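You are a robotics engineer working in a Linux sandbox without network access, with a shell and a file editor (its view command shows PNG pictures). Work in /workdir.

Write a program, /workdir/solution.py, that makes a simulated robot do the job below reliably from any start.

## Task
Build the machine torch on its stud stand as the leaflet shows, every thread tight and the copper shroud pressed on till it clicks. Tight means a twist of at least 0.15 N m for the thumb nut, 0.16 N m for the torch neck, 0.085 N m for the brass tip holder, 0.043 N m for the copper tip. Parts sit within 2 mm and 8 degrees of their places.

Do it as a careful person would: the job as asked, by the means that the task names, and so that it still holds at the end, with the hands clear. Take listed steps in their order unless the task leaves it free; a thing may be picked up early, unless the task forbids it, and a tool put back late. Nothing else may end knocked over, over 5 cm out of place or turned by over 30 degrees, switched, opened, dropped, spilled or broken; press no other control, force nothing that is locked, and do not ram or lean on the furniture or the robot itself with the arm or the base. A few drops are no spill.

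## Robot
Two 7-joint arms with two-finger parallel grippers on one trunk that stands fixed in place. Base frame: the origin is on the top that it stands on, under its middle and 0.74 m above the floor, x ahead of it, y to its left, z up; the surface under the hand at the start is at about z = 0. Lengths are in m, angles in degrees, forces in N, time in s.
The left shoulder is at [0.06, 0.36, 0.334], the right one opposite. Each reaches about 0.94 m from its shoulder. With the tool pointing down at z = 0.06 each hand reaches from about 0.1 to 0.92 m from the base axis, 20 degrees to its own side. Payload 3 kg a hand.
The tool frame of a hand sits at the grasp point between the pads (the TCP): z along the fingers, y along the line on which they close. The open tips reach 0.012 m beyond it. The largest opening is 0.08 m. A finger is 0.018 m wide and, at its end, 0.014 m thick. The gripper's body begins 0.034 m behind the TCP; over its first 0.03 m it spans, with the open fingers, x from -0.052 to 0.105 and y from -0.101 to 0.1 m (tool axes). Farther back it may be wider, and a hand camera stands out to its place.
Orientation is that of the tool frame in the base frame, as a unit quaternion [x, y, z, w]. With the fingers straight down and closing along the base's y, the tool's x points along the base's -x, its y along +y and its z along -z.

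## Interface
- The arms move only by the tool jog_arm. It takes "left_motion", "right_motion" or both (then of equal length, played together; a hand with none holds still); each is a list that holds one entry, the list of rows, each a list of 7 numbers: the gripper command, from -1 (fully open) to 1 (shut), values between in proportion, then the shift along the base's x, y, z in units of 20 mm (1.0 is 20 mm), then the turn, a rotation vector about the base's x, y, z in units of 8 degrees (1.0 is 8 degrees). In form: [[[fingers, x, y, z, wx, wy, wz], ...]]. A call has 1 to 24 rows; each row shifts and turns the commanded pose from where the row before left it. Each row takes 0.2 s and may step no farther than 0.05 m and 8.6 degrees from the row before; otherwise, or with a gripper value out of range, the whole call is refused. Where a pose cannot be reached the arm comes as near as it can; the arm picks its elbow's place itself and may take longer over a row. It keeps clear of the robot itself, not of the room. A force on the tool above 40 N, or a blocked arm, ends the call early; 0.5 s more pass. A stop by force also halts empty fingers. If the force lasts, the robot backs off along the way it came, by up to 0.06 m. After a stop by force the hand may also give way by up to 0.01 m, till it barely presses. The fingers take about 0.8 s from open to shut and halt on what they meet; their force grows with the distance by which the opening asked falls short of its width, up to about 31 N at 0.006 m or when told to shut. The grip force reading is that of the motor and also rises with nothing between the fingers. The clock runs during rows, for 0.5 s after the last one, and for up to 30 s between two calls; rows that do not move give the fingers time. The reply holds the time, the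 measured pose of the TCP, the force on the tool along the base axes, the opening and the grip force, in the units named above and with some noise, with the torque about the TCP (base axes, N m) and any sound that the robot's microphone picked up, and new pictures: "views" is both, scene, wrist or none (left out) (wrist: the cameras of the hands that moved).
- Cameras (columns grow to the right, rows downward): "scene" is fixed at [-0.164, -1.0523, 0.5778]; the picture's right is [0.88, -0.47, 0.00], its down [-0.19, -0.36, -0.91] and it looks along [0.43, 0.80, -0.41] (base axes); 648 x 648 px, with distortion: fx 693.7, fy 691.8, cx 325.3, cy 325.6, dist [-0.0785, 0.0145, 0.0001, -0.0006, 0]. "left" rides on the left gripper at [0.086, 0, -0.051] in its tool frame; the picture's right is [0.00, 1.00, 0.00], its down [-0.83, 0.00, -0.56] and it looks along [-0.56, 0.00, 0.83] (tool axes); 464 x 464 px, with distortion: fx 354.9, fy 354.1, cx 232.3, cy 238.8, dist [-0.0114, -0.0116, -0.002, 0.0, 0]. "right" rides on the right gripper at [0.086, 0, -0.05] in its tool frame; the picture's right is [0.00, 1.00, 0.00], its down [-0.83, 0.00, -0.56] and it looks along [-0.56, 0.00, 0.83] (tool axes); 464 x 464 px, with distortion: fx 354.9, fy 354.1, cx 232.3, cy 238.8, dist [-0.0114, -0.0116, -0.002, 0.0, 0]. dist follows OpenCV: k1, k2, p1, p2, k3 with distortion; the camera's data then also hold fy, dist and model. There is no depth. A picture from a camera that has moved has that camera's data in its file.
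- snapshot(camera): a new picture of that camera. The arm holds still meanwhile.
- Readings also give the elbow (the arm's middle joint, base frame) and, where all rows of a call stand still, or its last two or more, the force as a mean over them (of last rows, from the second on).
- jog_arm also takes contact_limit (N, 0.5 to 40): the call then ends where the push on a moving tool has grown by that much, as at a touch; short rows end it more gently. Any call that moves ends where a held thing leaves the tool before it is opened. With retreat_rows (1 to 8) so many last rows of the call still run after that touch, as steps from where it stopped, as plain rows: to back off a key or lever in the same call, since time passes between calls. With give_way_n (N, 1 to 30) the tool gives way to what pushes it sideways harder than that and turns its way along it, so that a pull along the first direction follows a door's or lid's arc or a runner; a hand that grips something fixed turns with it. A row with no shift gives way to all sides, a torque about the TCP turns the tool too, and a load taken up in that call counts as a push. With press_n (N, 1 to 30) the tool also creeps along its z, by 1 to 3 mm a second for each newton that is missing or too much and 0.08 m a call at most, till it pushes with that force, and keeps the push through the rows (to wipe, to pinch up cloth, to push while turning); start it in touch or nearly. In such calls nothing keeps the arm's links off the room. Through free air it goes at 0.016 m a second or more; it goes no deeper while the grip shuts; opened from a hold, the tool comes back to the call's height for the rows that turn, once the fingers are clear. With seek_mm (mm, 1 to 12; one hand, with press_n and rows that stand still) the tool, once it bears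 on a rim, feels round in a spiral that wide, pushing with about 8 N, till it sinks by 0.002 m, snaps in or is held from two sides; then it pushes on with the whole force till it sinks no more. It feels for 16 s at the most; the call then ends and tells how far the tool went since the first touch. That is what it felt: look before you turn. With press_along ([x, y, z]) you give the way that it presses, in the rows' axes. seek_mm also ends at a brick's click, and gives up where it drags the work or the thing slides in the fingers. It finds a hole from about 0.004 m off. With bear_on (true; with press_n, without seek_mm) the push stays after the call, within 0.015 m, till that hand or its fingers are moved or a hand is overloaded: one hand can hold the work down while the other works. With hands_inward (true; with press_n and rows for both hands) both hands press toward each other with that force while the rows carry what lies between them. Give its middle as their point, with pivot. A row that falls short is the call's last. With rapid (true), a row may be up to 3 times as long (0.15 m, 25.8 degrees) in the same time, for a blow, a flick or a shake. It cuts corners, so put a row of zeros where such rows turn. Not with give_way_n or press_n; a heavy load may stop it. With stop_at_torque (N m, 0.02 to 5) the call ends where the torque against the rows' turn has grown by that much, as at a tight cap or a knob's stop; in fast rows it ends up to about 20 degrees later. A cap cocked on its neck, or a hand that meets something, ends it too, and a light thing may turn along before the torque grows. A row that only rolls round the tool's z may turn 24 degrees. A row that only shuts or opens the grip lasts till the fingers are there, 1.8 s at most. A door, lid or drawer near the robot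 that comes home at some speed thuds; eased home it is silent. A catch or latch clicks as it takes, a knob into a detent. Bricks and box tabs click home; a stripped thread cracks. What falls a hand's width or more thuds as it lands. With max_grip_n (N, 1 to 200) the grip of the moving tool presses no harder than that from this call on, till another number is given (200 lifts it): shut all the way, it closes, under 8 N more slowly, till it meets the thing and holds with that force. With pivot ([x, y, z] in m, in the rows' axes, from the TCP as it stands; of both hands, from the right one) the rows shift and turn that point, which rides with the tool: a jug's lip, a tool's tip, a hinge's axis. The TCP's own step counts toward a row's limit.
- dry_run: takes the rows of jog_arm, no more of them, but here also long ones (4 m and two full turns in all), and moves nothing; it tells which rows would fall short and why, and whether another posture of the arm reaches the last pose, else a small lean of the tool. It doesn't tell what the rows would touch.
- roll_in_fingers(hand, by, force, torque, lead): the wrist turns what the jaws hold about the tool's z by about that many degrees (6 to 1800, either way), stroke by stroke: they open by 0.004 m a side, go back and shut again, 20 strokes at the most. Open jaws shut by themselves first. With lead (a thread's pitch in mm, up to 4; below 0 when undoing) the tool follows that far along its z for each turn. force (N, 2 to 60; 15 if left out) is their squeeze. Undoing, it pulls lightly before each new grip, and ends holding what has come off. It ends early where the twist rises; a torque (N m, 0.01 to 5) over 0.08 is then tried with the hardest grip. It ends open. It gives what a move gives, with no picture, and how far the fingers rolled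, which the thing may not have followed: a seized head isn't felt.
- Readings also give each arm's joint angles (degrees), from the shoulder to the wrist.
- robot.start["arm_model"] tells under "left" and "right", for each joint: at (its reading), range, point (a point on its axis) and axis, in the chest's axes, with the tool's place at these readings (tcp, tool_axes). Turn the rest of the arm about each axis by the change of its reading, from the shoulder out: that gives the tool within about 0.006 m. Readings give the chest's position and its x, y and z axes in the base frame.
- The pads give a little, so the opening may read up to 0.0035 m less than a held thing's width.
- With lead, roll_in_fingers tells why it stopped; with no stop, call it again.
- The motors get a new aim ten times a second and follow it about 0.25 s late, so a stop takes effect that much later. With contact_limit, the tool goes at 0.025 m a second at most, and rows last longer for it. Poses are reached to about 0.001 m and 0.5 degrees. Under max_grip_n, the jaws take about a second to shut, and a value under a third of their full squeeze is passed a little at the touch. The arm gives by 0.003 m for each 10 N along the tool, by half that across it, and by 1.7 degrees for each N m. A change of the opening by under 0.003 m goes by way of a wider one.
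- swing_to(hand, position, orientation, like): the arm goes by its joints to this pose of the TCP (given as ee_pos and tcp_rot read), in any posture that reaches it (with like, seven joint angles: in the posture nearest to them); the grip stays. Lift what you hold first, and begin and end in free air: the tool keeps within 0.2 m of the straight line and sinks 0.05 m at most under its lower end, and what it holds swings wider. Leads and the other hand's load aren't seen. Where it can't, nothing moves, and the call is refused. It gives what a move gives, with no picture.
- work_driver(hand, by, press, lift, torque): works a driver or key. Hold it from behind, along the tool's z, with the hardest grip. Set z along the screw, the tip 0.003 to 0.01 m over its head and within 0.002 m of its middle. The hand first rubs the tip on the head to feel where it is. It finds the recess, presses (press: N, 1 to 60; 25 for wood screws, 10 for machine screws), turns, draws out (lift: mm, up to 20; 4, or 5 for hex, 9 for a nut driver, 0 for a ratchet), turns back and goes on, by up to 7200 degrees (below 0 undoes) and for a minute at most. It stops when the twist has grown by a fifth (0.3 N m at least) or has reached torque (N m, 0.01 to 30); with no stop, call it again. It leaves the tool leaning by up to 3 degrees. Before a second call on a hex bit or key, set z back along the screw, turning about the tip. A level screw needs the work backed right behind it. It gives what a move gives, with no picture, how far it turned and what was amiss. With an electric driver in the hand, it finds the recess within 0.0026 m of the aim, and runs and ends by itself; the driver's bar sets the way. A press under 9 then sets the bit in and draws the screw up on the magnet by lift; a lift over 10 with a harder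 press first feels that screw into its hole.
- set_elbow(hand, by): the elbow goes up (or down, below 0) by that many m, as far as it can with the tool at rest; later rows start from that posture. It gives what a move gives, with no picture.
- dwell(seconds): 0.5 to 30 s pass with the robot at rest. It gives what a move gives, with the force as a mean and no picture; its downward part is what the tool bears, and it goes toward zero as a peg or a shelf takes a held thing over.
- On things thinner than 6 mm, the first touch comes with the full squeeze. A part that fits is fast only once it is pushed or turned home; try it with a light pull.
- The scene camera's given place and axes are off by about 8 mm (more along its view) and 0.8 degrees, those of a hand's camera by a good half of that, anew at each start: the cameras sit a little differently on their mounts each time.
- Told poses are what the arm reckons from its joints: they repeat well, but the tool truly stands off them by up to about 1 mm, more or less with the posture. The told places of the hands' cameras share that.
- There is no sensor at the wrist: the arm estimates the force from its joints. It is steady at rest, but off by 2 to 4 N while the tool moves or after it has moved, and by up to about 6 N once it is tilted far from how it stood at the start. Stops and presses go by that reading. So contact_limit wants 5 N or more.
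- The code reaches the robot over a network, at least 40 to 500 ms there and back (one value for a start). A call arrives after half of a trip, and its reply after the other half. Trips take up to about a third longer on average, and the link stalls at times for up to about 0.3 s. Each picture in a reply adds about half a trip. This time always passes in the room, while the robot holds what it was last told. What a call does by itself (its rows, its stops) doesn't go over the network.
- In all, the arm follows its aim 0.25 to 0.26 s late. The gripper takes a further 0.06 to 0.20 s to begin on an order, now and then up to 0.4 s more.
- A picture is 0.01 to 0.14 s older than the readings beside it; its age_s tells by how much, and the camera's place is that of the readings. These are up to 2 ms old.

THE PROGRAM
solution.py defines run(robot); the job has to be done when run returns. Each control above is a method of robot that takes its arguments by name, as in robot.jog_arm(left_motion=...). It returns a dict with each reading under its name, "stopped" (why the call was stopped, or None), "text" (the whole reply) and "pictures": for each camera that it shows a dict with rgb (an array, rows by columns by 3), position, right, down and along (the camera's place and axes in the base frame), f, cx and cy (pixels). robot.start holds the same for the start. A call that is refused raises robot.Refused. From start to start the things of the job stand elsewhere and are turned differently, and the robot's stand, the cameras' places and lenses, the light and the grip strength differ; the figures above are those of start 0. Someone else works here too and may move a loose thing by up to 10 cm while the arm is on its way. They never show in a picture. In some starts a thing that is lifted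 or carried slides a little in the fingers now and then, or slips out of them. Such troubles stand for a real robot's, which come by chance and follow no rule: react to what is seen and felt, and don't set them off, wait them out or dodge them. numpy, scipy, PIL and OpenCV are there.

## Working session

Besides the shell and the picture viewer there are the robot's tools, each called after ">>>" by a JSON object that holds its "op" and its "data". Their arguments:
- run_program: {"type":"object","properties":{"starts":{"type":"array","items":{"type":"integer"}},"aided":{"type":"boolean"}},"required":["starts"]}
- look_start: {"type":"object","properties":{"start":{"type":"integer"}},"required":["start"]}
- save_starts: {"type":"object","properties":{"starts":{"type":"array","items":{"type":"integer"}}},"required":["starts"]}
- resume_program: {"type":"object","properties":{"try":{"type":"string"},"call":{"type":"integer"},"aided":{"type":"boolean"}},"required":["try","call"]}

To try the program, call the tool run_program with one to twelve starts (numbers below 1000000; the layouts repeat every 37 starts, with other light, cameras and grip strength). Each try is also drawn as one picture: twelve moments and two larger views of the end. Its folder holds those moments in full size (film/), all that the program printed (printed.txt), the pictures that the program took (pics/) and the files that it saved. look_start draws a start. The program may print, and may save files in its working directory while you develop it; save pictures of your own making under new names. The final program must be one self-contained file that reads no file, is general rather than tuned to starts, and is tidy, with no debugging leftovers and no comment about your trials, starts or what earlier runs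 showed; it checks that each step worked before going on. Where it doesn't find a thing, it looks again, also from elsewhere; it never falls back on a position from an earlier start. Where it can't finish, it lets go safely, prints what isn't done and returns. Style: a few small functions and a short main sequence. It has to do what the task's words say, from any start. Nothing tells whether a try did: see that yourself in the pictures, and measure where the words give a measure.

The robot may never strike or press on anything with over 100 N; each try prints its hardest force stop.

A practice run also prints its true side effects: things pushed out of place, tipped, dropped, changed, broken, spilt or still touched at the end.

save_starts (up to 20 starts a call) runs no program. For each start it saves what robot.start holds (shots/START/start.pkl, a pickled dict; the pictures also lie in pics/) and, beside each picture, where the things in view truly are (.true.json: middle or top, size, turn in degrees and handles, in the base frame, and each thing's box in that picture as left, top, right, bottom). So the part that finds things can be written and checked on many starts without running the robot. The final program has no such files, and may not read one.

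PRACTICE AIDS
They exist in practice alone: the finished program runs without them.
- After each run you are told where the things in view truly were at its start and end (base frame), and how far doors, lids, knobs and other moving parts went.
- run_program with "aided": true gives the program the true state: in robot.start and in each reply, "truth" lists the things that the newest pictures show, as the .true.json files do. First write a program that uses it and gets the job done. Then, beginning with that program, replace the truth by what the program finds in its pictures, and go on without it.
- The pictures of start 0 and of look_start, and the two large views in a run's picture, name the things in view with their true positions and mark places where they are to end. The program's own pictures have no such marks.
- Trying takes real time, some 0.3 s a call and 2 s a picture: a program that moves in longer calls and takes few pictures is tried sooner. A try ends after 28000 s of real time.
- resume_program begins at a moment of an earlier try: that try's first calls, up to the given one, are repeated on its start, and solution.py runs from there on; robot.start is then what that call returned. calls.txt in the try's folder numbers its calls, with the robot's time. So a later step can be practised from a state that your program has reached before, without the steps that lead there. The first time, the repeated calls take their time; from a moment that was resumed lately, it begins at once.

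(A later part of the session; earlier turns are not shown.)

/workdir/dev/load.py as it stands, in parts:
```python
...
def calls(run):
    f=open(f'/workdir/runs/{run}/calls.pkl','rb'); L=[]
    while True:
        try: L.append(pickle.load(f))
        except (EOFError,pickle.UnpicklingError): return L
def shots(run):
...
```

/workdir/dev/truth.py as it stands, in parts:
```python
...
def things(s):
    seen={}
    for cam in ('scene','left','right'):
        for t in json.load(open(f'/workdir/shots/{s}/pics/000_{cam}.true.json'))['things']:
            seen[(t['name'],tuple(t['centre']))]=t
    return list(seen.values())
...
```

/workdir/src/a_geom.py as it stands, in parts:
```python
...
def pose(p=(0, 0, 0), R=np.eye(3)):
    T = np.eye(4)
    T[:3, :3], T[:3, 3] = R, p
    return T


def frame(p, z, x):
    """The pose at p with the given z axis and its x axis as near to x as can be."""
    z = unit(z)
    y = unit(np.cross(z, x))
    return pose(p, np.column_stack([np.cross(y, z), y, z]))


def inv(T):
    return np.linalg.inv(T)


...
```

```bash
cd /workdir && cat dev/harness.py dev/e3.py dev/load.py dev/viz.py dev/dims.py dev/truth.py; cat /tmp/cal.py
```

```text
# ---- development harness
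import pickle as _pk, time as _tm, os as _os, sys as _sys, traceback as _tb
np.set_printoptions(precision=4,suppress=True,linewidth=220)
class Logged:
    def __init__(s,robot):
        s._r=robot; s.Refused=robot.Refused; s.start=robot.start; s.n=0; s.t0=_tm.time(); s.f=open('calls.pkl','wb'); s.txt=open('log.txt','w',buffering=1)
        _pk.dump(('start',{},dict(robot.start)),s.f)
    def note(s,*a): print(*a,file=s.txt)
    def __getattr__(s,name):
        fn=getattr(s._r,name)
        def call(**kw):
            s.n+=1
            short={k:(f'{len(v[0])}x{np.round(v[0][0],3).tolist()}' if k.endswith('motion') else np.round(v,3).tolist() if isinstance(v,(list,float)) else v) for k,v in kw.items() if k!='orientation'}
            try: r=fn(**kw)
            except s.Refused as e:
                s.note(f'#{s.n} {name} {short} REFUSED {e}'); _pk.dump((name,kw,str(e)),s.f); s.f.flush(); raise
            _pk.dump((name,kw,dict(r)),s.f); s.f.flush()
            h=kw.get('hand') or ('left' if 'left_motion' in kw else 'right' if 'right_motion' in kw else None)
            o=''
            if h and name!='dry_run' or name=='dwell':
                for h in ([h] if h else ['left','right']):
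                    o+=f" p={r.get(h+'_ee_pos')} F={r.get(h+'_wrist_force')} M={r.get(h+'_moment')} g={r.get(h+'_finger_gap')} {r.get(h+'_grasp_force')}N"
            extra={k:v for k,v in r.items() if k not in('text','pictures','truth','time_s','stopped','arm_model') and not k.startswith(('left_','right_','chest','left joints','right joints'))}
            s.note(f"#{s.n} t={r.get('time_s')} rt={_tm.time()-s.t0:.0f} {name} {short}{o} {('STOP '+str(r['stopped'])) if r['stopped'] else ''} {extra or ''}")
            return r
        return call
CAM=pose([0.0861,0,-0.0501],np.array([[0,1,0],[-0.8267,0,-0.5626],[-0.5626,0,0.8267]]).T)
def view_pose(target,d,dist,down):
    d=unit(d); C=frame(np.array(target)-d*dist,d,np.cross(down,d)); return C@inv(CAM)
def from_truth(cell,truth):
    cell.things=[]
    for i,t in enumerate(truth):
        c=np.array(t['centre']); s=np.array(t['size'])*1000; k=t['name']+str(i)
        if t['name']=='leaflet':
            SHAPES[k]=Shape([slab('w',-150,0,430,300,2)])
            u=heading(t['yaw']); v=np.cross(UP,u)
            d=v*math.cos(1.1)+UP*math.sin(1.1)
            cell.things.append(Thing(k,frame(c*[1,1,0]-v*0.0965+d*0.148,np.cross(u,d),u))); continue
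        top=t['foot_top_z'][1]*1000
        SHAPES[k]=Shape([slab('w',0,top,s[0],s[1],4)] if s[0]>60 else [rod('w',0,top,max(s) if t['tilt']>20 else s[0])])
        cell.things.append(Thing(k,pose(c*[1,1,0],turn(UP,t['yaw']))))
    ins=[t for t in truth if t['name']=='insulating plate'][0]
    SHAPES['st']=Shape([slab('w',0,95,130,200,10)]); cell.things.append(Thing('st',pose([0.29,ins['centre'][1]-0.21,0])))
def run(robot):
    robot=Logged(robot); cell=Cell(robot); truth=robot.start['truth']; from_truth(cell,truth)
    st=cell.things[-1].T[:3,3]
    for arm in cell.arms: arm.park()
    lf=[t for t in truth if t['name']=='leaflet'][0]['centre']
    for arm in cell.arms:
        tg=np.array([lf[0]-0.07,lf[1],0.08])
        for az,el,roll in ((0,55,0),(0,60,60),(0,60,-60),(30,50,120),(-30,50,-120),(0,70,180),(40,45,0),(-40,45,0)):
            d=heading(az)*math.cos(math.radians(el))-UP*math.sin(math.radians(el))
            if arm.go_to_any([view_pose(tg,d,dist,turn(d,roll)@heading(az)) for dist in (0.3,0.36)],[0,2]) is not None:
                robot.note('CAL',arm.side,arm.q); cell.call('snapshot',camera=arm.side)
        for g in (0.0,0.03,0.06,0.08):
            arm.set_fingers(g); robot.note('FING'); cell.call('snapshot',camera=arm.side)
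        T=arm.T
        for k in range(3): arm.slide(shifted(arm.T,[0,0,0]))
        for k in range(3): arm.slide(shifted(arm.T,[0.0003,0,0]))
        for k in range(3): arm.slide(T)
        arm.park()
    L=[(t['name'],np.array(t['centre']),0.14 if t['size'][0]<0.05 else 0.19) for t in truth if t['name'] not in('leaflet',) and 'board' not in t['name']]+[('stand',st+0.03*UP,0.22)]
    for arm,sg in zip(cell.arms,(1,-1)):
        for name,c,dist in L:
            if (c[1]>0)!=(sg>0): continue
            if name=='torch neck': dist=0.17
            for az0,el in ((0,45),(120,40),(240,60),(0,80)):
                G=[];C=[]
                for da in (0,30,-30,60,-60):
                    for de in (0,10,20):
                        for dd in (0,0.02,0.05):
                            d=heading(az0+da)*math.cos(math.radians(el+de))-UP*math.sin(math.radians(el+de))
                            G.append(view_pose(c,d,dist+dd,heading(az0+da))); C.append(abs(da)/30+de/5+dd*60)
                if arm.go_to_any(G,C) is not None:
                    robot.note('PART',name,c,arm.q); cell.call('snapshot',camera=arm.side)
                else: robot.note('NOVIEW',name)
        arm.park()
import pickle,re,numpy as np
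def calls(run):
    f=open(f'/workdir/runs/{run}/calls.pkl','rb'); L=[]
    while True:
        try: L.append(pickle.load(f))
        except (EOFError,pickle.UnpicklingError): return L
def shots(run):
    "snapshots: (call number, tag line, side, picture, readings)"
    L=calls(run); tags={}; tag=''
    for l in open(f'/workdir/runs/{run}/log.txt'):
        m=re.match(r'#(\d+) ',l)
        if m: tags[int(m.group(1))]=tag
        else: tag=l.strip()
    rd={}; out=[]
    for n,(name,kw,r) in enumerate(L):
        if isinstance(r,str): continue
        rd={**rd,**r}
        if name=='snapshot': out.append((n,tags.get(n,''),kw['camera'],r['pictures'][kw['camera']],rd))
    return out
def draw(view,things,z=3,box=None,gamma=0.8):
    im=np.clip(view.rgb*0.55,0,1)**gamma*255
    if box is None: box=(0,0,view.size,view.size)
    x0,y0,x1,y1=[int(v) for v in box]
    M=np.array([[z,0,-x0*z+(z-1)/2],[0,z,-y0*z+(z-1)/2]],float)
    im=np.ascontiguousarray(cv2.warpAffine(im,M,(int((x1-x0)*z),int((y1-y0)*z)),flags=cv2.INTER_CUBIC).clip(0,255).astype('uint8')[:,:,::-1])
    for t in things:
        P,xy,n=view.edges_of(t)
        for p in xy@M[:,:2].T+M[:,2]: cv2.circle(im,(int(p[0]*16),int(p[1]*16)),14,(0,255,0),-1,cv2.LINE_AA,4)
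    return im
def crop(view,thing,px=300,others=(),half=None):
    c=view.project(thing.middle); h=half or 1.25*math.hypot(thing.shape.radius,thing.shape.height/2)*view.pixels_per_metre(thing.middle)+4
    h=int(h)+1; c=c.astype(int)
    return cv2.resize(draw(view,[thing,*others],px/(2*h),(c[0]-h,c[1]-h,c[0]+h,c[1]+h)),(px,px))
def sheet(T,out,cols=6,labels=None):
    T=list(T)
    if labels:
        for m,l in zip(T,labels): cv2.putText(m,str(l),(2,12),0,0.42,(0,255,255),1)
    cols=min(cols,len(T))
    while len(T)%cols: T.append(T[0]*0)
    cv2.imwrite(out,np.vstack([np.hstack(T[i:i+cols]) for i in range(0,len(T),cols)]))
import sys,time,itertools,os; sys.path.insert(0,'/workdir/dev')
from load import *
exec(''.join(open('/workdir/'+f).read() for f in ('src/a_geom.py','src/b_shapes.py','src/c_vision.py','dev/viz.py')))
from scipy.spatial import cKDTree
np.set_printoptions(precision=2,suppress=True,linewidth=200)
def two(z,d,s): return [hole(z,d,x) for x in (-s,s)]
B={
'insulating plate':(dict(L=122,W=50,H=8,r=21,d=7,s=48),lambda L,W,H,r,d,s:Shape([slab('brown',0,H,L,W,r)],two(H,d,s))),
'spring housing':(dict(L=122,W=50,H=16,r=21,d=7,s=48,px=19,py=12,pd=13),lambda L,W,H,r,d,s,px,py,pd:Shape([slab('steel',0,H,L,W,r)],two(H,d,s)+[hole(H,pd,x,y) for x in(-px,px) for y in(-py,py)])),
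'neck plate':(dict(L=122,W=50,H=16,r=21,d=7,s=48,bd=26,bh=22,sd=12,top=38),lambda L,W,H,r,d,s,bd,bh,sd,top:Shape([slab('black',0,H,L,W,r),rod('black',H,bh,bd),rod('brass',bh,top,sd)],two(H,d,s))),
'stand':(dict(BL=170,BW=76,BH=8,Br=8,L=122,W=50,H=20,r=21,s=48,sd=6,top=88,bx=74,by=28,bd=11,bh=12),lambda BL,BW,BH,Br,L,W,H,r,s,sd,top,bx,by,bd,bh:Shape([slab('blue',0,BH,BL,BW,Br),slab('steel',BH,H,L,W,r)]+[rod('steel',H,top,sd,x=x) for x in(-s,s)]+[rod('steel',BH,bh,bd,x=x,y=y) for x in(-bx,bx) for y in(-by,by)])),
'die spring':(dict(H=24,D=12,d=7.5),lambda H,D,d:Shape([rod('yellow',0,H,D)],[hole(H,d),hole(0,d)])),
'thumb nut':(dict(c=5,cd=12,H=15,D=22,d=6.5),lambda c,cd,H,D,d:Shape([rod('steel',0,c,cd),rod('steel',c,H,D)],[hole(H,d),hole(0,d)])),
'torch neck':(dict(D=29,h=18,bd=18,f0=60,f1=65,fd=28,sd=8,top=85),lambda D,h,bd,f0,f1,fd,sd,top:Shape([rod('brass',0,h,D),rod('black',h,f0,bd),rod('steel',f0,f1,fd),rod('brass',f1,top,sd)],[hole(0,12.5)])),
'insulator ring':(dict(H=9,D=20,d=9),lambda H,D,d:Shape([rod('red',0,H,D)],[hole(H,d),hole(0,d)])),
'brass tip holder':(dict(H=24,D=12,d=6),lambda H,D,d:Shape([rod('brass',0,H,D,hexagon=True)],[hole(H,d),hole(0,8)])),
'gas diffuser':(dict(H=20,D=21,d=15),lambda H,D,d:Shape([rod('white',0,H,D)],[hole(H,d),hole(0,d)])),
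'copper tip':(dict(s=7,sd=6,D=10,k=23,H=29,td=5.5),lambda s,sd,D,k,H,td:Shape([rod('copper',0,s,sd),rod('copper',s,k,D),rod('copper',k,H,D,td)])),
'copper shroud':(dict(D=27,k=36,H=58,td=19,d=14),lambda D,k,H,td,d:Shape([rod('copper',0,k,D),rod('copper',k,H,D,td)],[hole(H,d),hole(0,23)])),
}
PAR={k:dict(v[0]) for k,v in B.items()}
if os.path.exists('/tmp/par.pkl'): PAR.update(pickle.load(open('/tmp/par.pkl','rb')))
SHAPES={k:B[k][1](**PAR[k]) for k in B}
def support(t,views):
    s=0
    for v in views:
        P,xy,n=v.edges_of(t)
        if len(P)>4:
            o,c=v.find_edges(xy,n,2); s+=(c*np.exp(-o**2)-0.3).sum()
    return s
def build():
    items=[]; mounts={}
    for run in ('006_start33','006_start3'):
        S=shots(run); truth=calls(run)[0][2]['truth']
        for side in ('left','right'):
            m=pickle.load(open(f'/tmp/mount_{run}_{side}.pkl','rb')); m[2]=0; mounts[run,side]=nudged(np.eye(4),m)
        G={}
        for n,tag,side,p,rd in S:
            if tag.startswith('PART'):
                key=tag[5:tag.index(']')]; v=View(p,mounts[run,side],130); v.key=(run,side); v.n=n; v.free[330:]=0; G.setdefault(key,[]).append(v)
        for key,V in G.items():
            name=key[:key.index('[')].strip(); c=np.array(key[key.index('[')+1:].split(),float)
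            if name=='stand':
                H=[Thing(name,pose(c*[1,1,0]+[dx,dy,0],turn(UP,90+a))) for dx in np.arange(-.03,.031,.01) for dy in np.arange(-.03,.031,.01) for a in (0,)]
                H=[fit(h,V[-1:],(12,8,5),(0.02,0.02,1e-4,1e-3,1e-3,0.3)) for h in H]
            else:
                t=[t for t in truth if t['name']==name and np.allclose(t['centre'],c)][0]; h=SHAPES[name].height
                R=[turn(UP,t['yaw'])] if t['tilt']==0 else [turn(heading(a),t['tilt'])@turn(UP,t['yaw']) for a in range(0,360,20)]
                if 'holder' in name: R=[turn(UP,a) for a in (0,15,30,45)]
                H=[fit(Thing(name,pose(c,r)@pose([0,0,-h/2])),V,(8,5,3)) for r in R]
            t=max(H,key=lambda h:support(h,V)); items.append([fit(t,V),V,c])
    return items,mounts
if __name__=='__main__':
    items,mounts=build(); pickle.dump(([(t.kind,t.T,c) for t,V,c in items],mounts),open('/tmp/items.pkl','wb'))
    for t,V,c in items: print(t.kind,len(V),(t.middle-c)*1000,round(angle(t.axis,UP),1))
    sheet([crop(V[i],t,230) for t,V,c in items[:14] for i in (0,-1)],'/tmp/a.png',7)
import json,pickle,os
import numpy as np
def things(s):
    seen={}
    for cam in ('scene','left','right'):
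        for t in json.load(open(f'/workdir/shots/{s}/pics/000_{cam}.true.json'))['things']:
            seen[(t['name'],tuple(t['centre']))]=t
    return list(seen.values())
S=sorted(int(x) for x in os.listdir('/workdir/shots'))
import sys,time,itertools; sys.path.insert(0,'/workdir/dev')
from load import *
exec(open('src/a_geom.py').read())
np.set_printoptions(precision=3,suppress=True,linewidth=200)
def told(p): return frame(p['position'],p['along'],p['right'])
def Kof(p): return np.array([[p['f'],0,p['cx']],[0,p['fy'],p['cy']],[0,0,1]])
for run in ('006_start33','006_start3'):
  S=shots(run)
  for side in ('left','right'):
    V=[s for s in S if s[1].startswith('CAL') and s[2]==side]
    X=[inv(pose(s[4][side+'_ee_pos'],Rotation.from_quat(s[4][side+'_tcp_rot']).as_matrix()))@told(s[3]) for s in S if s[2]==side]
    print(run,side,len(V),'cam in tool',np.mean([x[:3,3] for x in X],0)*1000,np.std([x[:3,3] for x in X],0)*1000,np.mean([x[:3,2] for x in X],0))
    sift=cv2.SIFT_create(contrastThreshold=0.02,enable_precise_upscale=True); F=[]
    for s in V:
        p=s[3]; g=cv2.cvtColor(p['rgb'],cv2.COLOR_RGB2GRAY); k,d=sift.detectAndCompute(g,None)
        xy=cv2.undistortPoints(np.array([a.pt for a in k])[:,None],Kof(p),np.array(p['dist'],float))[:,0]
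        F.append((np.c_[xy,np.ones(len(xy))],d,told(p)))
    M=[]
    for i,j in itertools.combinations(range(len(V)),2):
        m=[(a.queryIdx,a.trainIdx) for a,b in cv2.BFMatcher().knnMatch(F[i][1],F[j][1],k=2) if a.distance<0.75*b.distance]
        m=np.array(m)
        if len(m)<15: continue
        a,b=F[i][0][m[:,0]],F[j][0][m[:,1]]
        H,ok=cv2.findHomography(a[:,:2],b[:,:2],cv2.RANSAC,1/355); ok=ok[:,0]>0
        if ok.sum()>15: M.append((i,j,a[ok],b[ok]))
    print([len(m[2]) for m in M])
    def res(x,M,per=False):
        D=nudged(np.eye(4),x[:6]); C=[f[2]@D for f in F]
        if per: C=[c@nudged(np.eye(4),x[9+6*i:15+6*i]) for i,c in enumerate(C)]
        out=[]
        for i,j,a,b in M:
            r=a@C[i][:3,:3].T; o=C[i][:3,3]; t=(1-o@x[6:9])/(r@x[6:9]); P=apply(inv(C[j]),o+r*t[:,None])
            out.append((P[:,:2]/P[:,2:]-b[:,:2]).ravel()*355)
        if per: out.append((x[9:].reshape(-1,6)/[5e-4,5e-4,5e-4,1e-3,1e-3,1e-3]).ravel()*2)
        return np.concatenate(out)
    x0=np.r_[np.zeros(6),np.array([0.89,0,-0.45])/0.46]
    t=time.time(); r=least_squares(res,x0,args=(M,),loss='soft_l1',x_scale='jac'); x=r.x
    print('  mount',x[:3]*1000,np.degrees(x[3:6]),'plane',unit(x[6:]),1/np.linalg.norm(x[6:]),'rms',np.sqrt((r.fun**2).mean()),time.time()-t)
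    for drop in range(0,len(V),2):
        y=least_squares(res,x,args=([m for m in M if drop not in m[:2]],),loss='soft_l1',x_scale='jac').x; print('     drop',drop,y[:3]*1000,np.degrees(y[3:6]))
    r=least_squares(res,np.r_[x,np.zeros(6*len(V))],args=(M,True),x_scale='jac',max_nfev=8); y=r.x
    print('  per  ',y[:3]*1000,np.degrees(y[3:6]),'rms',np.sqrt((r.fun**2).mean())); e=y[9:].reshape(-1,6); print('   view err',e[:,:3].std(0)*1000,np.degrees(e[:,3:].std(0)))
    pickle.dump(y[:6],open(f'/tmp/mount_{run}_{side}.pkl','wb'))
```

View /workdir/start0/pics/000_scene.png

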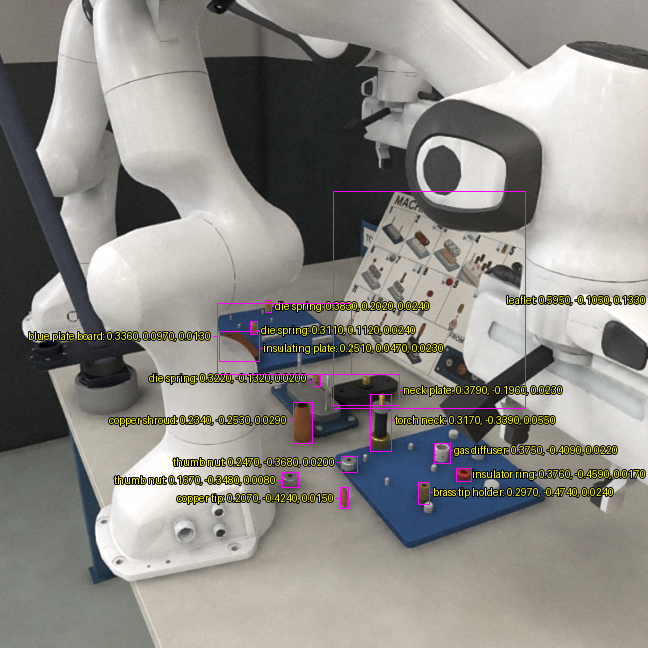

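```bash
cd /workdir && python3 -c "
import pickle,sys
sys.path.insert(0,'dev')
P=pickle.load(open('/tmp/par.pkl','rb'))
for k,v in P.items(): print(k,{a:round(float(b),2) for a,b in v.items()})
from truth import *
for s in (9,12,15,24,25,32):
    print(s)
    for t in things(s): print('   ',t['name'],t['centre'],t['size'],t['yaw'],t['tilt'],t['foot_top_z'])
" | head -90; python3 -c "
import sys,json
sys.path.insert(0,'/workdir/dev')
from truth import *
print(things(12)[0]); print(json.load(open('/workdir/shots/12/pics/000_scene.true.json')).keys())"
```

```text
insulating plate {'L': 122.76, 'W': 50.52, 'H': 7.56, 'r': 20.72, 'd': 6.28, 's': 48.21}
spring housing {'L': 122.53, 'W': 50.41, 'H': 15.95, 'r': 20.45, 'd': 6.26, 's': 48.16, 'px': 19.07, 'py': 11.55, 'pd': 12.56}
neck plate {'L': 122.36, 'W': 50.08, 'H': 21.37, 'r': 20.39, 'd': 6.38, 's': 48.18, 'bd': 24.87, 'bh': 23.81, 'sd': 11.61, 'top': 36.78}
stand {'BL': 169.19, 'BW': 79.13, 'BH': 7.9, 'Br': 9.08, 'L': 122.27, 'W': 49.99, 'H': 21.22, 'r': 20.33, 's': 48.11, 'sd': 5.9, 'top': 84.65, 'bx': 74.32, 'by': 29.16, 'bd': 10.9, 'bh': 10.66}
die spring {'H': 21.88, 'D': 11.37, 'd': 7.46}
thumb nut {'c': 4.78, 'cd': 13.7, 'H': 14.05, 'D': 21.86, 'd': 6.25}
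torch neck {'D': 28.61, 'h': 16.52, 'bd': 17.44, 'f0': 61.43, 'f1': 67.6, 'fd': 27.14, 'sd': 7.69, 'top': 83.84}
insulator ring {'H': 8.02, 'D': 19.72, 'd': 8.4}
brass tip holder {'H': 23.92, 'D': 12.91, 'd': 5.92}
gas diffuser {'H': 19.45, 'D': 20.71, 'd': 15.23}
copper tip {'s': 6.67, 'sd': 5.61, 'D': 9.87, 'k': 22.14, 'H': 28.88, 'td': 5.64}
copper shroud {'D': 27.12, 'k': 37.87, 'H': 58.15, 'td': 19.71, 'd': 14.89}
9
    insulating plate [0.176, 0.082, 0.023] [0.122, 0.05, 0.008] -99.0 0 [0.019, 0.027]
    spring housing [0.371, 0.254, 0.016] [0.122, 0.05, 0.016] 167.0 17 [0.0, 0.032]
    die spring [0.47, 0.116, 0.012] [0.012, 0.012, 0.024] 93.0 0 [0.0, 0.024]
    die spring [0.189, 0.193, 0.024] [0.012, 0.012, 0.024] -120.0 0 [0.012, 0.036]
    die spring [0.198, 0.277, 0.012] [0.012, 0.012, 0.024] 139.0 0 [0.0, 0.024]
    die spring [0.489, 0.09, 0.012] [0.012, 0.012, 0.024] 73.0 0 [0.0, 0.024]
    neck plate [0.421, -0.149, 0.019] [0.122, 0.05, 0.038] -127.0 0 [0.0, 0.038]
    insulator ring [0.228, -0.399, 0.017] [0.02, 0.02, 0.009] -39.0 0 [0.012, 0.021]
    gas diffuser [0.235, -0.268, 0.01] [0.021, 0.021, 0.02] 2.0 0 [0.0, 0.02]
    thumb nut [0.401, -0.526, 0.008] [0.022, 0.022, 0.015] -155.0 0 [0.0, 0.015]
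    thumb nut [0.35, -0.246, 0.008] [0.022, 0.022, 0.015] 77.0 0 [0.0, 0.015]
    torch neck [0.171, -0.389, 0.043] [0.029, 0.029, 0.085] -65.0 0 [0.0, 0.085]
    brass tip holder [0.254, -0.163, 0.02] [0.014, 0.014, 0.024] -132.0 0 [0.008, 0.032]
    copper tip [0.36, -0.475, 0.027] [0.01, 0.01, 0.029] -5.0 0 [0.012, 0.041]
    copper shroud [0.468, -0.5, 0.029] [0.027, 0.027, 0.058] 18.0 0 [0.0, 0.058]
    leaflet [0.631, -0.247, 0.133] [0.42, 0.193, 0.265] -88.0 0 [0.0, 0.265]
12
    insulating plate [0.209, 0.273, 0.023] [0.122, 0.05, 0.008] -90.0 0 [0.019, 0.027]
    spring housing [0.41, 0.468, 0.016] [0.122, 0.05, 0.016] -6.0 21 [0.0, 0.033]
    die spring [0.189, 0.126, 0.012] [0.012, 0.012, 0.024] -58.0 0 [0.0, 0.024]
    die spring [0.307, 0.225, 0.024] [0.012, 0.012, 0.024] 161.0 0 [0.012, 0.036]
    die spring [0.358, 0.384, 0.024] [0.012, 0.012, 0.024] 161.0 0 [0.012, 0.036]
    die spring [0.489, 0.267, 0.012] [0.012, 0.012, 0.024] 46.0 0 [0.0, 0.024]
    neck plate [0.443, 0.026, 0.019] [0.122, 0.05, 0.038] -102.0 0 [0.0, 0.038]
    insulator ring [0.25, -0.014, 0.013] [0.02, 0.02, 0.009] -126.0 0 [0.008, 0.017]
    gas diffuser [0.418, -0.347, 0.01] [0.021, 0.021, 0.02] -20.0 0 [0.0, 0.02]
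    thumb nut [0.397, -0.283, 0.02] [0.022, 0.022, 0.015] 128.0 0 [0.012, 0.027]
    thumb nut [0.28, -0.064, 0.016] [0.022, 0.022, 0.015] -79.0 0 [0.008, 0.023]
    torch neck [0.271, -0.149, 0.055] [0.029, 0.029, 0.085] 85.0 0 [0.012, 0.097]
    brass tip holder [0.165, -0.012, 0.012] [0.014, 0.014, 0.024] 160.0 0 [0.0, 0.024]
    copper tip [0.236, -0.275, 0.027] [0.01, 0.01, 0.029] 71.0 0 [0.012, 0.041]
    copper shroud [0.167, -0.136, 0.029] [0.027, 0.027, 0.058] -179.0 0 [0.0, 0.058]
    leaflet [0.622, 0.009, 0.133] [0.42, 0.193, 0.265] -92.0 0 [0.0, 0.265]
15
    spring housing [0.239, 0.041, 0.027] [0.122, 0.05, 0.016] -73.0 0 [0.019, 0.035]
    die spring [0.467, -0.166, 0.012] [0.012, 0.012, 0.024] -47.0 0 [0.0, 0.024]
    die spring [0.369, -0.144, 0.012] [0.012, 0.012, 0.024] -116.0 0 [0.0, 0.024]
    die spring [0.473, 0.107, 0.012] [0.012, 0.012, 0.024] -175.0 0 [0.0, 0.024]
    neck plate [0.22, -0.153, 0.019] [0.122, 0.05, 0.038] -108.0 0 [0.0, 0.038]
    insulator ring [0.184, -0.554, 0.005] [0.02, 0.02, 0.009] 23.0 0 [0.0, 0.009]
    gas diffuser [0.421, -0.114, 0.01] [0.021, 0.021, 0.02] -160.0 0 [0.0, 0.02]
    thumb nut [0.371, -0.486, 0.02] [0.022, 0.022, 0.015] 89.0 0 [0.012, 0.027]
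    thumb nut [0.329, -0.301, 0.02] [0.022, 0.022, 0.015] 117.0 0 [0.012, 0.027]
    torch neck [0.368, -0.398, 0.055] [0.029, 0.029, 0.085] -11.0 0 [0.012, 0.097]
    brass tip holder [0.191, -0.505, 0.012] [0.014, 0.014, 0.024] -146.0 0 [0.0, 0.024]
    copper tip [0.469, -0.364, 0.015] [0.01, 0.01, 0.029] 100.0 0 [0.0, 0.029]
    copper shroud [0.454, -0.401, 0.029] [0.027, 0.027, 0.058] -167.0 0 [0.0, 0.058]
    leaflet [0.615, -0.211, 0.133] [0.42, 0.193, 0.265] -87.0 0 [0.0, 0.265]
    blue neck board [0.33, -0.391, 0.011] [0.202, 0.22, 0.022] -92.0 0 [0.0, 0.022]
24
    insulating plate [0.26, 0.215, 0.023] [0.122, 0.05, 0.008] -90.0 0 [0.019, 0.027]
    spring housing [0.17, 0.107, 0.008] [0.122, 0.05, 0.016] 95.0 0 [0.0, 0.016]
    die spring [0.367, 0.13, 0.012] [0.012, 0.012, 0.024] 51.0 0 [0.0, 0.024]
    die spring [0.485, 0.312, 0.012] [0.012, 0.012, 0.024] -151.0 0 [0.0, 0.024]
    die spring [0.365, 0.439, 0.012] [0.012, 0.012, 0.024] 25.0 0 [0.0, 0.024]
    die spring [0.249, 0.441, 0.012] [0.012, 0.012, 0.024] 112.0 0 [0.0, 0.024]
    neck plate [0.335, 0.269, 0.031] [0.122, 0.05, 0.038] -84.0 0 [0.012, 0.05]
    insulator ring [0.186, 0.001, 0.005] [0.02, 0.02, 0.009] 175.0 0 [0.0, 0.009]
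    gas diffuser [0.369, -0.297, 0.022] [0.021, 0.021, 0.02] 152.0 0 [0.012, 0.032]
    thumb nut [0.352, -0.052, 0.008] [0.022, 0.022, 0.015] -20.0 0 [0.0, 0.015]
    thumb nut [0.43, -0.044, 0.008] [0.022, 0.022, 0.015] 2.0 0 [0.0, 0.015]
    torch neck [0.191, -0.06, 0.043] [0.029, 0.029, 0.085] -162.0 0 [0.0, 0.085]
    brass tip holder [0.413, -0.263, 0.024] [0.014, 0.014, 0.024] -171.0 0 [0.012, 0.036]
    copper tip [0.189, -0.147, 0.015] [0.01, 0.01, 0.029] -98.0 0 [0.0, 0.029]
    copper shroud [0.189, -0.24, 0.029] [0.027, 0.027, 0.058] -60.0 0 [0.0, 0.058]
    leaflet [0.635, 0.037, 0.133] [0.42, 0.193, 0.265] -94.0 0 [0.0, 0.265]
25
    insulating plate [0.21, 0.115, 0.023] [0.122, 0.05, 0.008] -90.0 0 [0.019, 0.027]
    spring housing [0.333, -0.068, 0.008] [0.122, 0.05, 0.016] 129.0 0 [0.0, 0.016]
    die spring [0.188, 0.216, 0.024] [0.012, 0.012, 0.024] 58.0 0 [0.012, 0.036]
    die spring [0.284, 0.211, 0.024] [0.012, 0.012, 0.024] 82.0 0 [0.012, 0.036]
    die spring [0.157, 0.038, 0.012] [0.012, 0.012, 0.024] 167.0 0 [0.0, 0.024]
    neck plate [0.375, 0.237, 0.031] [0.122, 0.05, 0.038] 94.0 0 [0.012, 0.05]
    insulator ring [0.381, -0.055, 0.005] [0.02, 0.02, 0.009] 89.0 0 [0.0, 0.009]
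    gas diffuser [0.218, -0.374, 0.022] [0.021, 0.021, 0.02] 166.0 0 [0.012, 0.032]
    thumb nut [0.265, -0.42, 0.008] [0.022, 0.022, 0.015] 101.0 0 [0.0, 0.015]
    thumb nut [0.119, 0.019, 0.008] [0.022, 0.022, 0.015] 156.0 0 [0.0, 0.015]
{'name': 'insulating plate', 'centre': [0.209, 0.273, 0.023], 'size': [0.122, 0.05, 0.008], 'yaw': -90.0, 'tilt': 0, 'foot_top_z': [0.019, 0.027]}
dict_keys(['time_s', 'things'])
```

```bash
cd /workdir && cat > /tmp/v.py <<'E'
import sys; sys.path.insert(0,'/workdir/dev')
from load import *
import cv2
T=[]
for run in ('006_start33','006_start3'):
    for n,tag,side,p,rd in shots(run):
        if 'neck plate' in tag or 'stand' in tag: T.append(cv2.resize((255*(p['rgb'][60:360,40:424,::-1]/255.)**0.7).astype('uint8'),None,fx=1,fy=1))
print(len(T))
while len(T)%4: T.append(T[0]*0)
cv2.imwrite('/tmp/a.png',np.vstack([np.hstack(T[i:i+4]) for i in range(0,len(T),4)]))
E
python3 /tmp/v.py; ls /tmp/*.png runs/004_start1/pics | head -50
```

```text
16
/tmp/a.png
/tmp/b.png
/tmp/c.png
/tmp/l.png
/tmp/left0.png
/tmp/left6.png
/tmp/right0.png
/tmp/right6.png
/tmp/scene0.png
/tmp/scene6.png

runs/004_start1/pics:
000_left.json
000_left.png
000_right.json
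000_right.png
000_scene.json
000_scene.png
001_left.json
001_left.png
002_right.json
002_right.png
005_right.json
005_right.png
007_right.json
007_right.png
008_right.json
008_right.png
009_left.json
009_left.png
011_left.json
011_left.png
011_scene.json
011_scene.png
```

View /tmp/a.png

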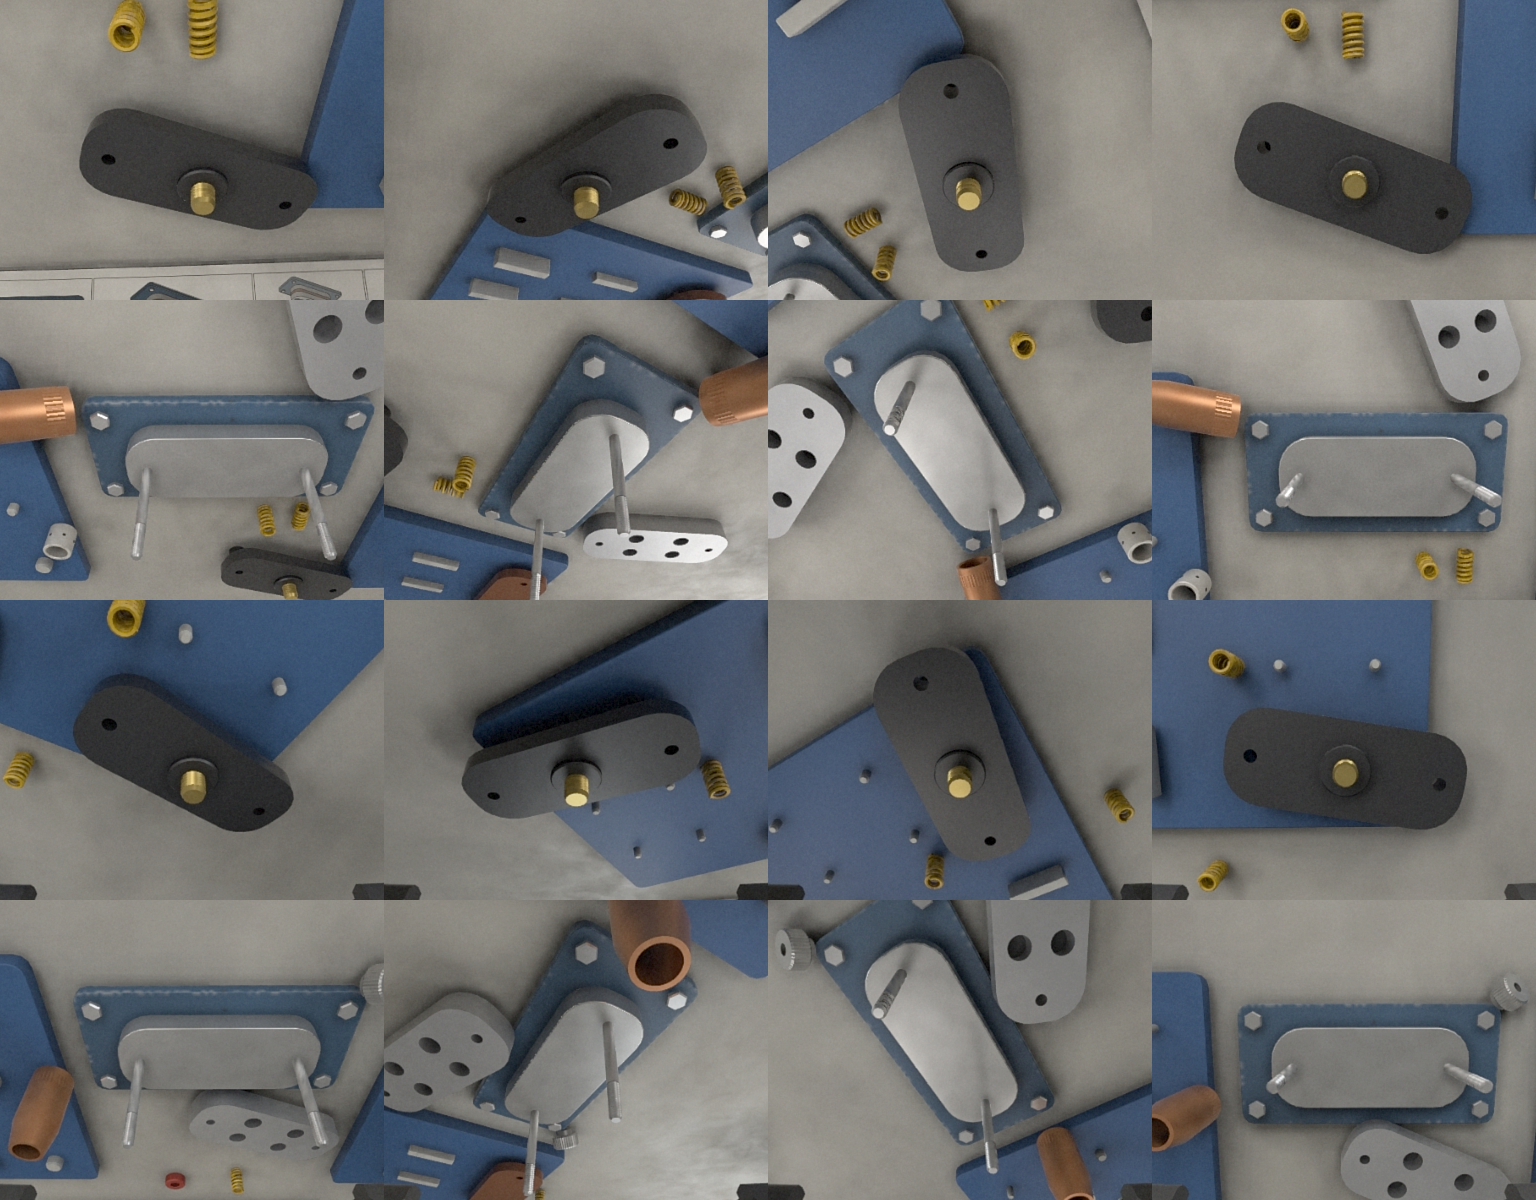

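View /tmp/l.png

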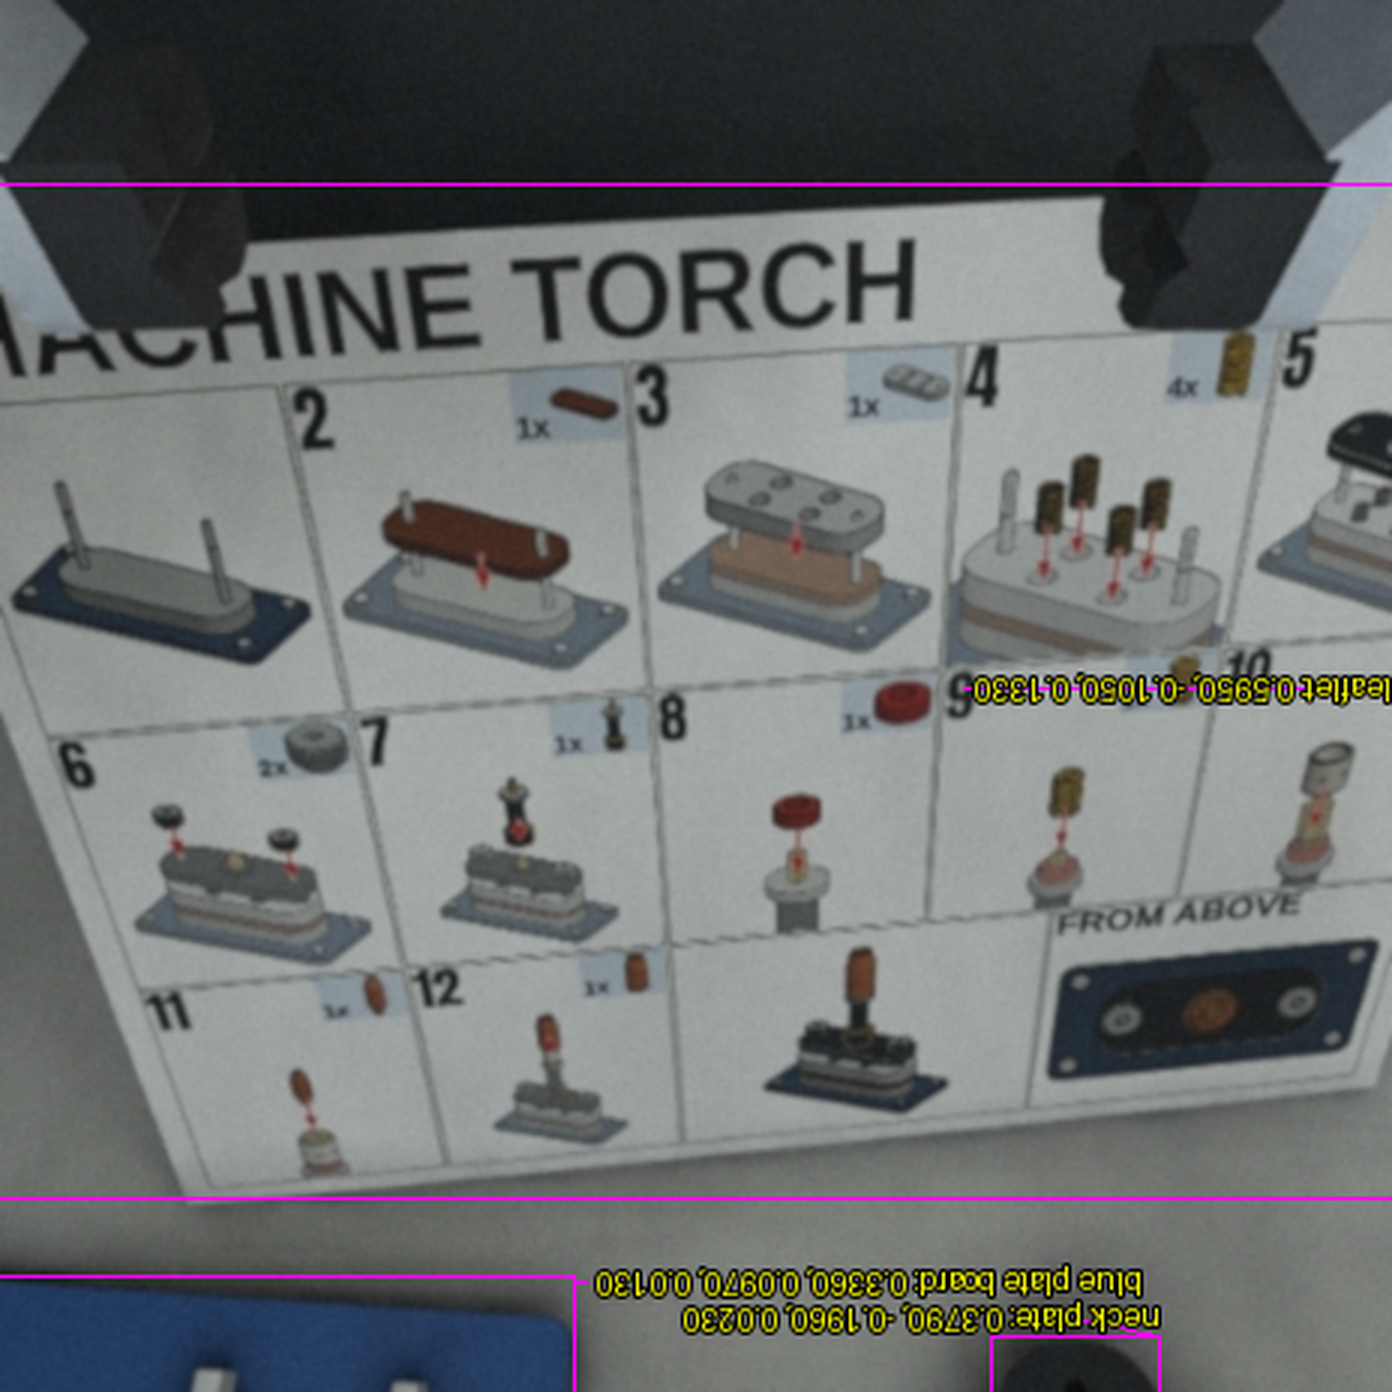

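```bash
cd /workdir && head -12 runs/006_start3/calls.txt | cut -c1-200; tail -2 runs/006_start3/calls.txt | cut -c1-200; head -8 runs/006_start3/log.txt | cut -c1-220; tail -2 runs/006_start3/log.txt | cut -c1-200; grep -c REFUSED runs/006_start3/log.txt runs/006_start33/log.txt; tail -1 runs/006_start33/calls.txt | cut -c1-100; tail -1 runs/006_start33/log.txt | cut -c1-100; ls runs/006_start3; python3 - <<'E'
import sys; sys.path.insert(0,'/workdir/dev')
from load import *
exec(open('/workdir/src/a_geom.py').read())
np.set_printoptions(precision=2,suppress=True,linewidth=200)
for run in ('004_start1','005_start1'):
  try: L=calls(run)
  except Exception as e: print(e); continue
  for c in L:
    r=c[2]
    if isinstance(r,dict) and 'left_ee_pos' in r:
        for side,p in r.get('pictures',{}).items():
            if side!='scene':
                T=pose(r[side+'_ee_pos'],Rotation.from_quat(r[side+'_tcp_rot']).as_matrix()); X=inv(T)@frame(p['position'],p['along'],p['right']); print(c[0],side,X[:3,3]*1000,X[:3,2]*1000,p['position'],p['along'],r[side+'_tcp_rot'])
L=calls('006_start3'); print(L[2][2]['text'])
E
```

```text
1 1.7 s swing_to
2 3.4 s swing_to
3 6.0 s swing_to
4 8.0 s swing_to
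5 10.7 s swing_to
6 13.4 s swing_to
7 15.4 s swing_to
8 17.4 s swing_to
9 17.5 s snapshot
10 19.2 s swing_to
11 19.3 s snapshot
12 22.5 s swing_to
281 448.6 s swing_to
282 451.3 s swing_to
#1 t=1.7 rt=2 swing_to {'hand': 'left', 'position': [0.349, 0.638, 0.404], 'like': [-44.05, -30.0, 0.1, 138.25, 0.05, 69.3, -29.0]} p=[0.3484, 0.6385, 0.4041] F=[0.4, -1.1, 0.2] M=[0.03, 0.02, -0.03] g=0.0801 0.0N  
#2 t=3.4 rt=3 swing_to {'hand': 'left', 'position': [0.159, 0.729, 0.49], 'like': [-75.0, -35.0, 0.0, 130.0, 0.0, 80.0, -45.0]} p=[0.1586, 0.7291, 0.4909] F=[0.4, -1.0, 0.3] M=[0.11, -0.06, 0.12] g=0.0801 0.1N  
#3 t=6.0 rt=5 swing_to {'hand': 'right', 'position': [0.601, -0.342, 0.404], 'like': [-1.0, -4.467, 3.067, 113.4, -0.667, 69.4, 12.333]} p=[0.6022, -0.3412, 0.4041] F=[0.2, -0.8, -0.4] M=[0.18, 0.01, 0.08] g=0.0801 0.2N 
#4 t=8.0 rt=8 swing_to {'hand': 'right', 'position': [0.433, -0.636, 0.459], 'like': [-38.0, -19.733, 1.533, 121.7, -0.333, 74.7, -16.333]} p=[0.4328, -0.6356, 0.4587] F=[1.1, -0.3, 0.4] M=[0.07, 0.15, 0.03] g=0.0801 0.1
#5 t=10.7 rt=10 swing_to {'hand': 'right', 'position': [0.159, -0.729, 0.49], 'like': [-75.0, -35.0, 0.0, 130.0, 0.0, 80.0, -45.0]} p=[0.1593, -0.7291, 0.4904] F=[-0.1, -1.1, -0.2] M=[0.14, -0.05, -0.01] g=0.0801 0.1N  
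#6 t=13.4 rt=12 swing_to {'hand': 'left', 'position': [0.436, 0.623, 0.438], 'like': [-35.925, -20.598, 0.861, 125.59, 0.31, 71.569, -15.136]} p=[0.4356, 0.6232, 0.438] F=[0.2, -1.8, -1.7] M=[0.1, -0.04, 0.06] g=0.0801 0
#7 t=15.4 rt=14 swing_to {'hand': 'left', 'position': [0.583, 0.311, 0.366], 'like': [4.95, -6.296, 0.423, 121.28, -0.181, 63.037, 15.528]} p=[0.5831, 0.3116, 0.3659] F=[0.7, 1.1, 1.4] M=[-0.29, 0.03, -0.01] g=0.0801 0.0
#8 t=17.4 rt=15 swing_to {'hand': 'left', 'position': [0.464, -0.053, 0.277], 'like': [45.825, 8.006, -0.016, 116.97, -0.671, 54.506, 46.191]} p=[0.4634, -0.0525, 0.2769] F=[0.7, 0.2, -0.9] M=[-0.08, 0.0, 0.07] g=0.0801 
#286 t=448.6 rt=523 swing_to {'hand': 'right', 'position': [0.402, -0.599, 0.376], 'like': [-40.267, -22.5, 3.033, 134.9, 6.033, 71.233, -21.733]} p=[0.4015, -0.5984, 0.3757] F=[-1.0, 0.7, 1.3] M=[-0.
#287 t=451.3 rt=525 swing_to {'hand': 'right', 'position': [0.159, -0.729, 0.49], 'like': [-75.0, -35.0, 0.0, 130.0, 0.0, 80.0, -45.0]} p=[0.1593, -0.7286, 0.4898] F=[0.5, 0.6, 0.9] M=[-0.09, 0.11, 0.
runs/006_start3/log.txt:5
runs/006_start33/log.txt:2
261 426.9 s swing_to
#263 t=426.9 rt=480 swing_to {'hand': 'right', 'position': [0.159, -0.729, 0.49], 'like': [-75.0, -3
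calls.pkl
calls.txt
film
film.png
log.txt
pics
printed.txt
solution.py
[Errno 2] No such file or directory: '/workdir/runs/004_start1/calls.pkl'
[Errno 2] No such file or directory: '/workdir/runs/005_start1/calls.pkl'
time_s: 3.4
left_ee_pos: [0.1586, 0.7291, 0.4909]
left_tcp_rot: [-0.259, 0.965, 0.037, 0.023]
left_wrist_force: [0.4, -1.0, 0.3]
left_moment: [0.11, -0.06, 0.12]
left_finger_gap: 0.0801
left_grasp_force: 0.1
left_joint angles: [-76.9, -34.9, 1.3, 129.8, 1.0, 80.2, -45.8]
left_elbow: [0.0359, 0.2489, 0.6401]
right_ee_pos: [0.5245, 0.0349, 0.3289]
right_tcp_rot: [0.0, 1.0, 0.0, 0.0]
right_wrist_force: [0.9, 0.7, 0.4]
right_moment: [-0.05, 0.04, -0.03]
right_finger_gap: 0.0801
right_grasp_force: 0.0
right_joint angles: [36.0, 10.8, 4.6, 105.1, -1.0, 64.1, 41.0]
right_elbow: [0.1689, -0.2722, 0.6292]
chest position: [-0.0, 0.0001, 0.3339]
chest axes: [[1.0, 0.0001, 0.0], [-0.0001, 1.0, 0.0], [0.0, 0.0, 1.0]]
```

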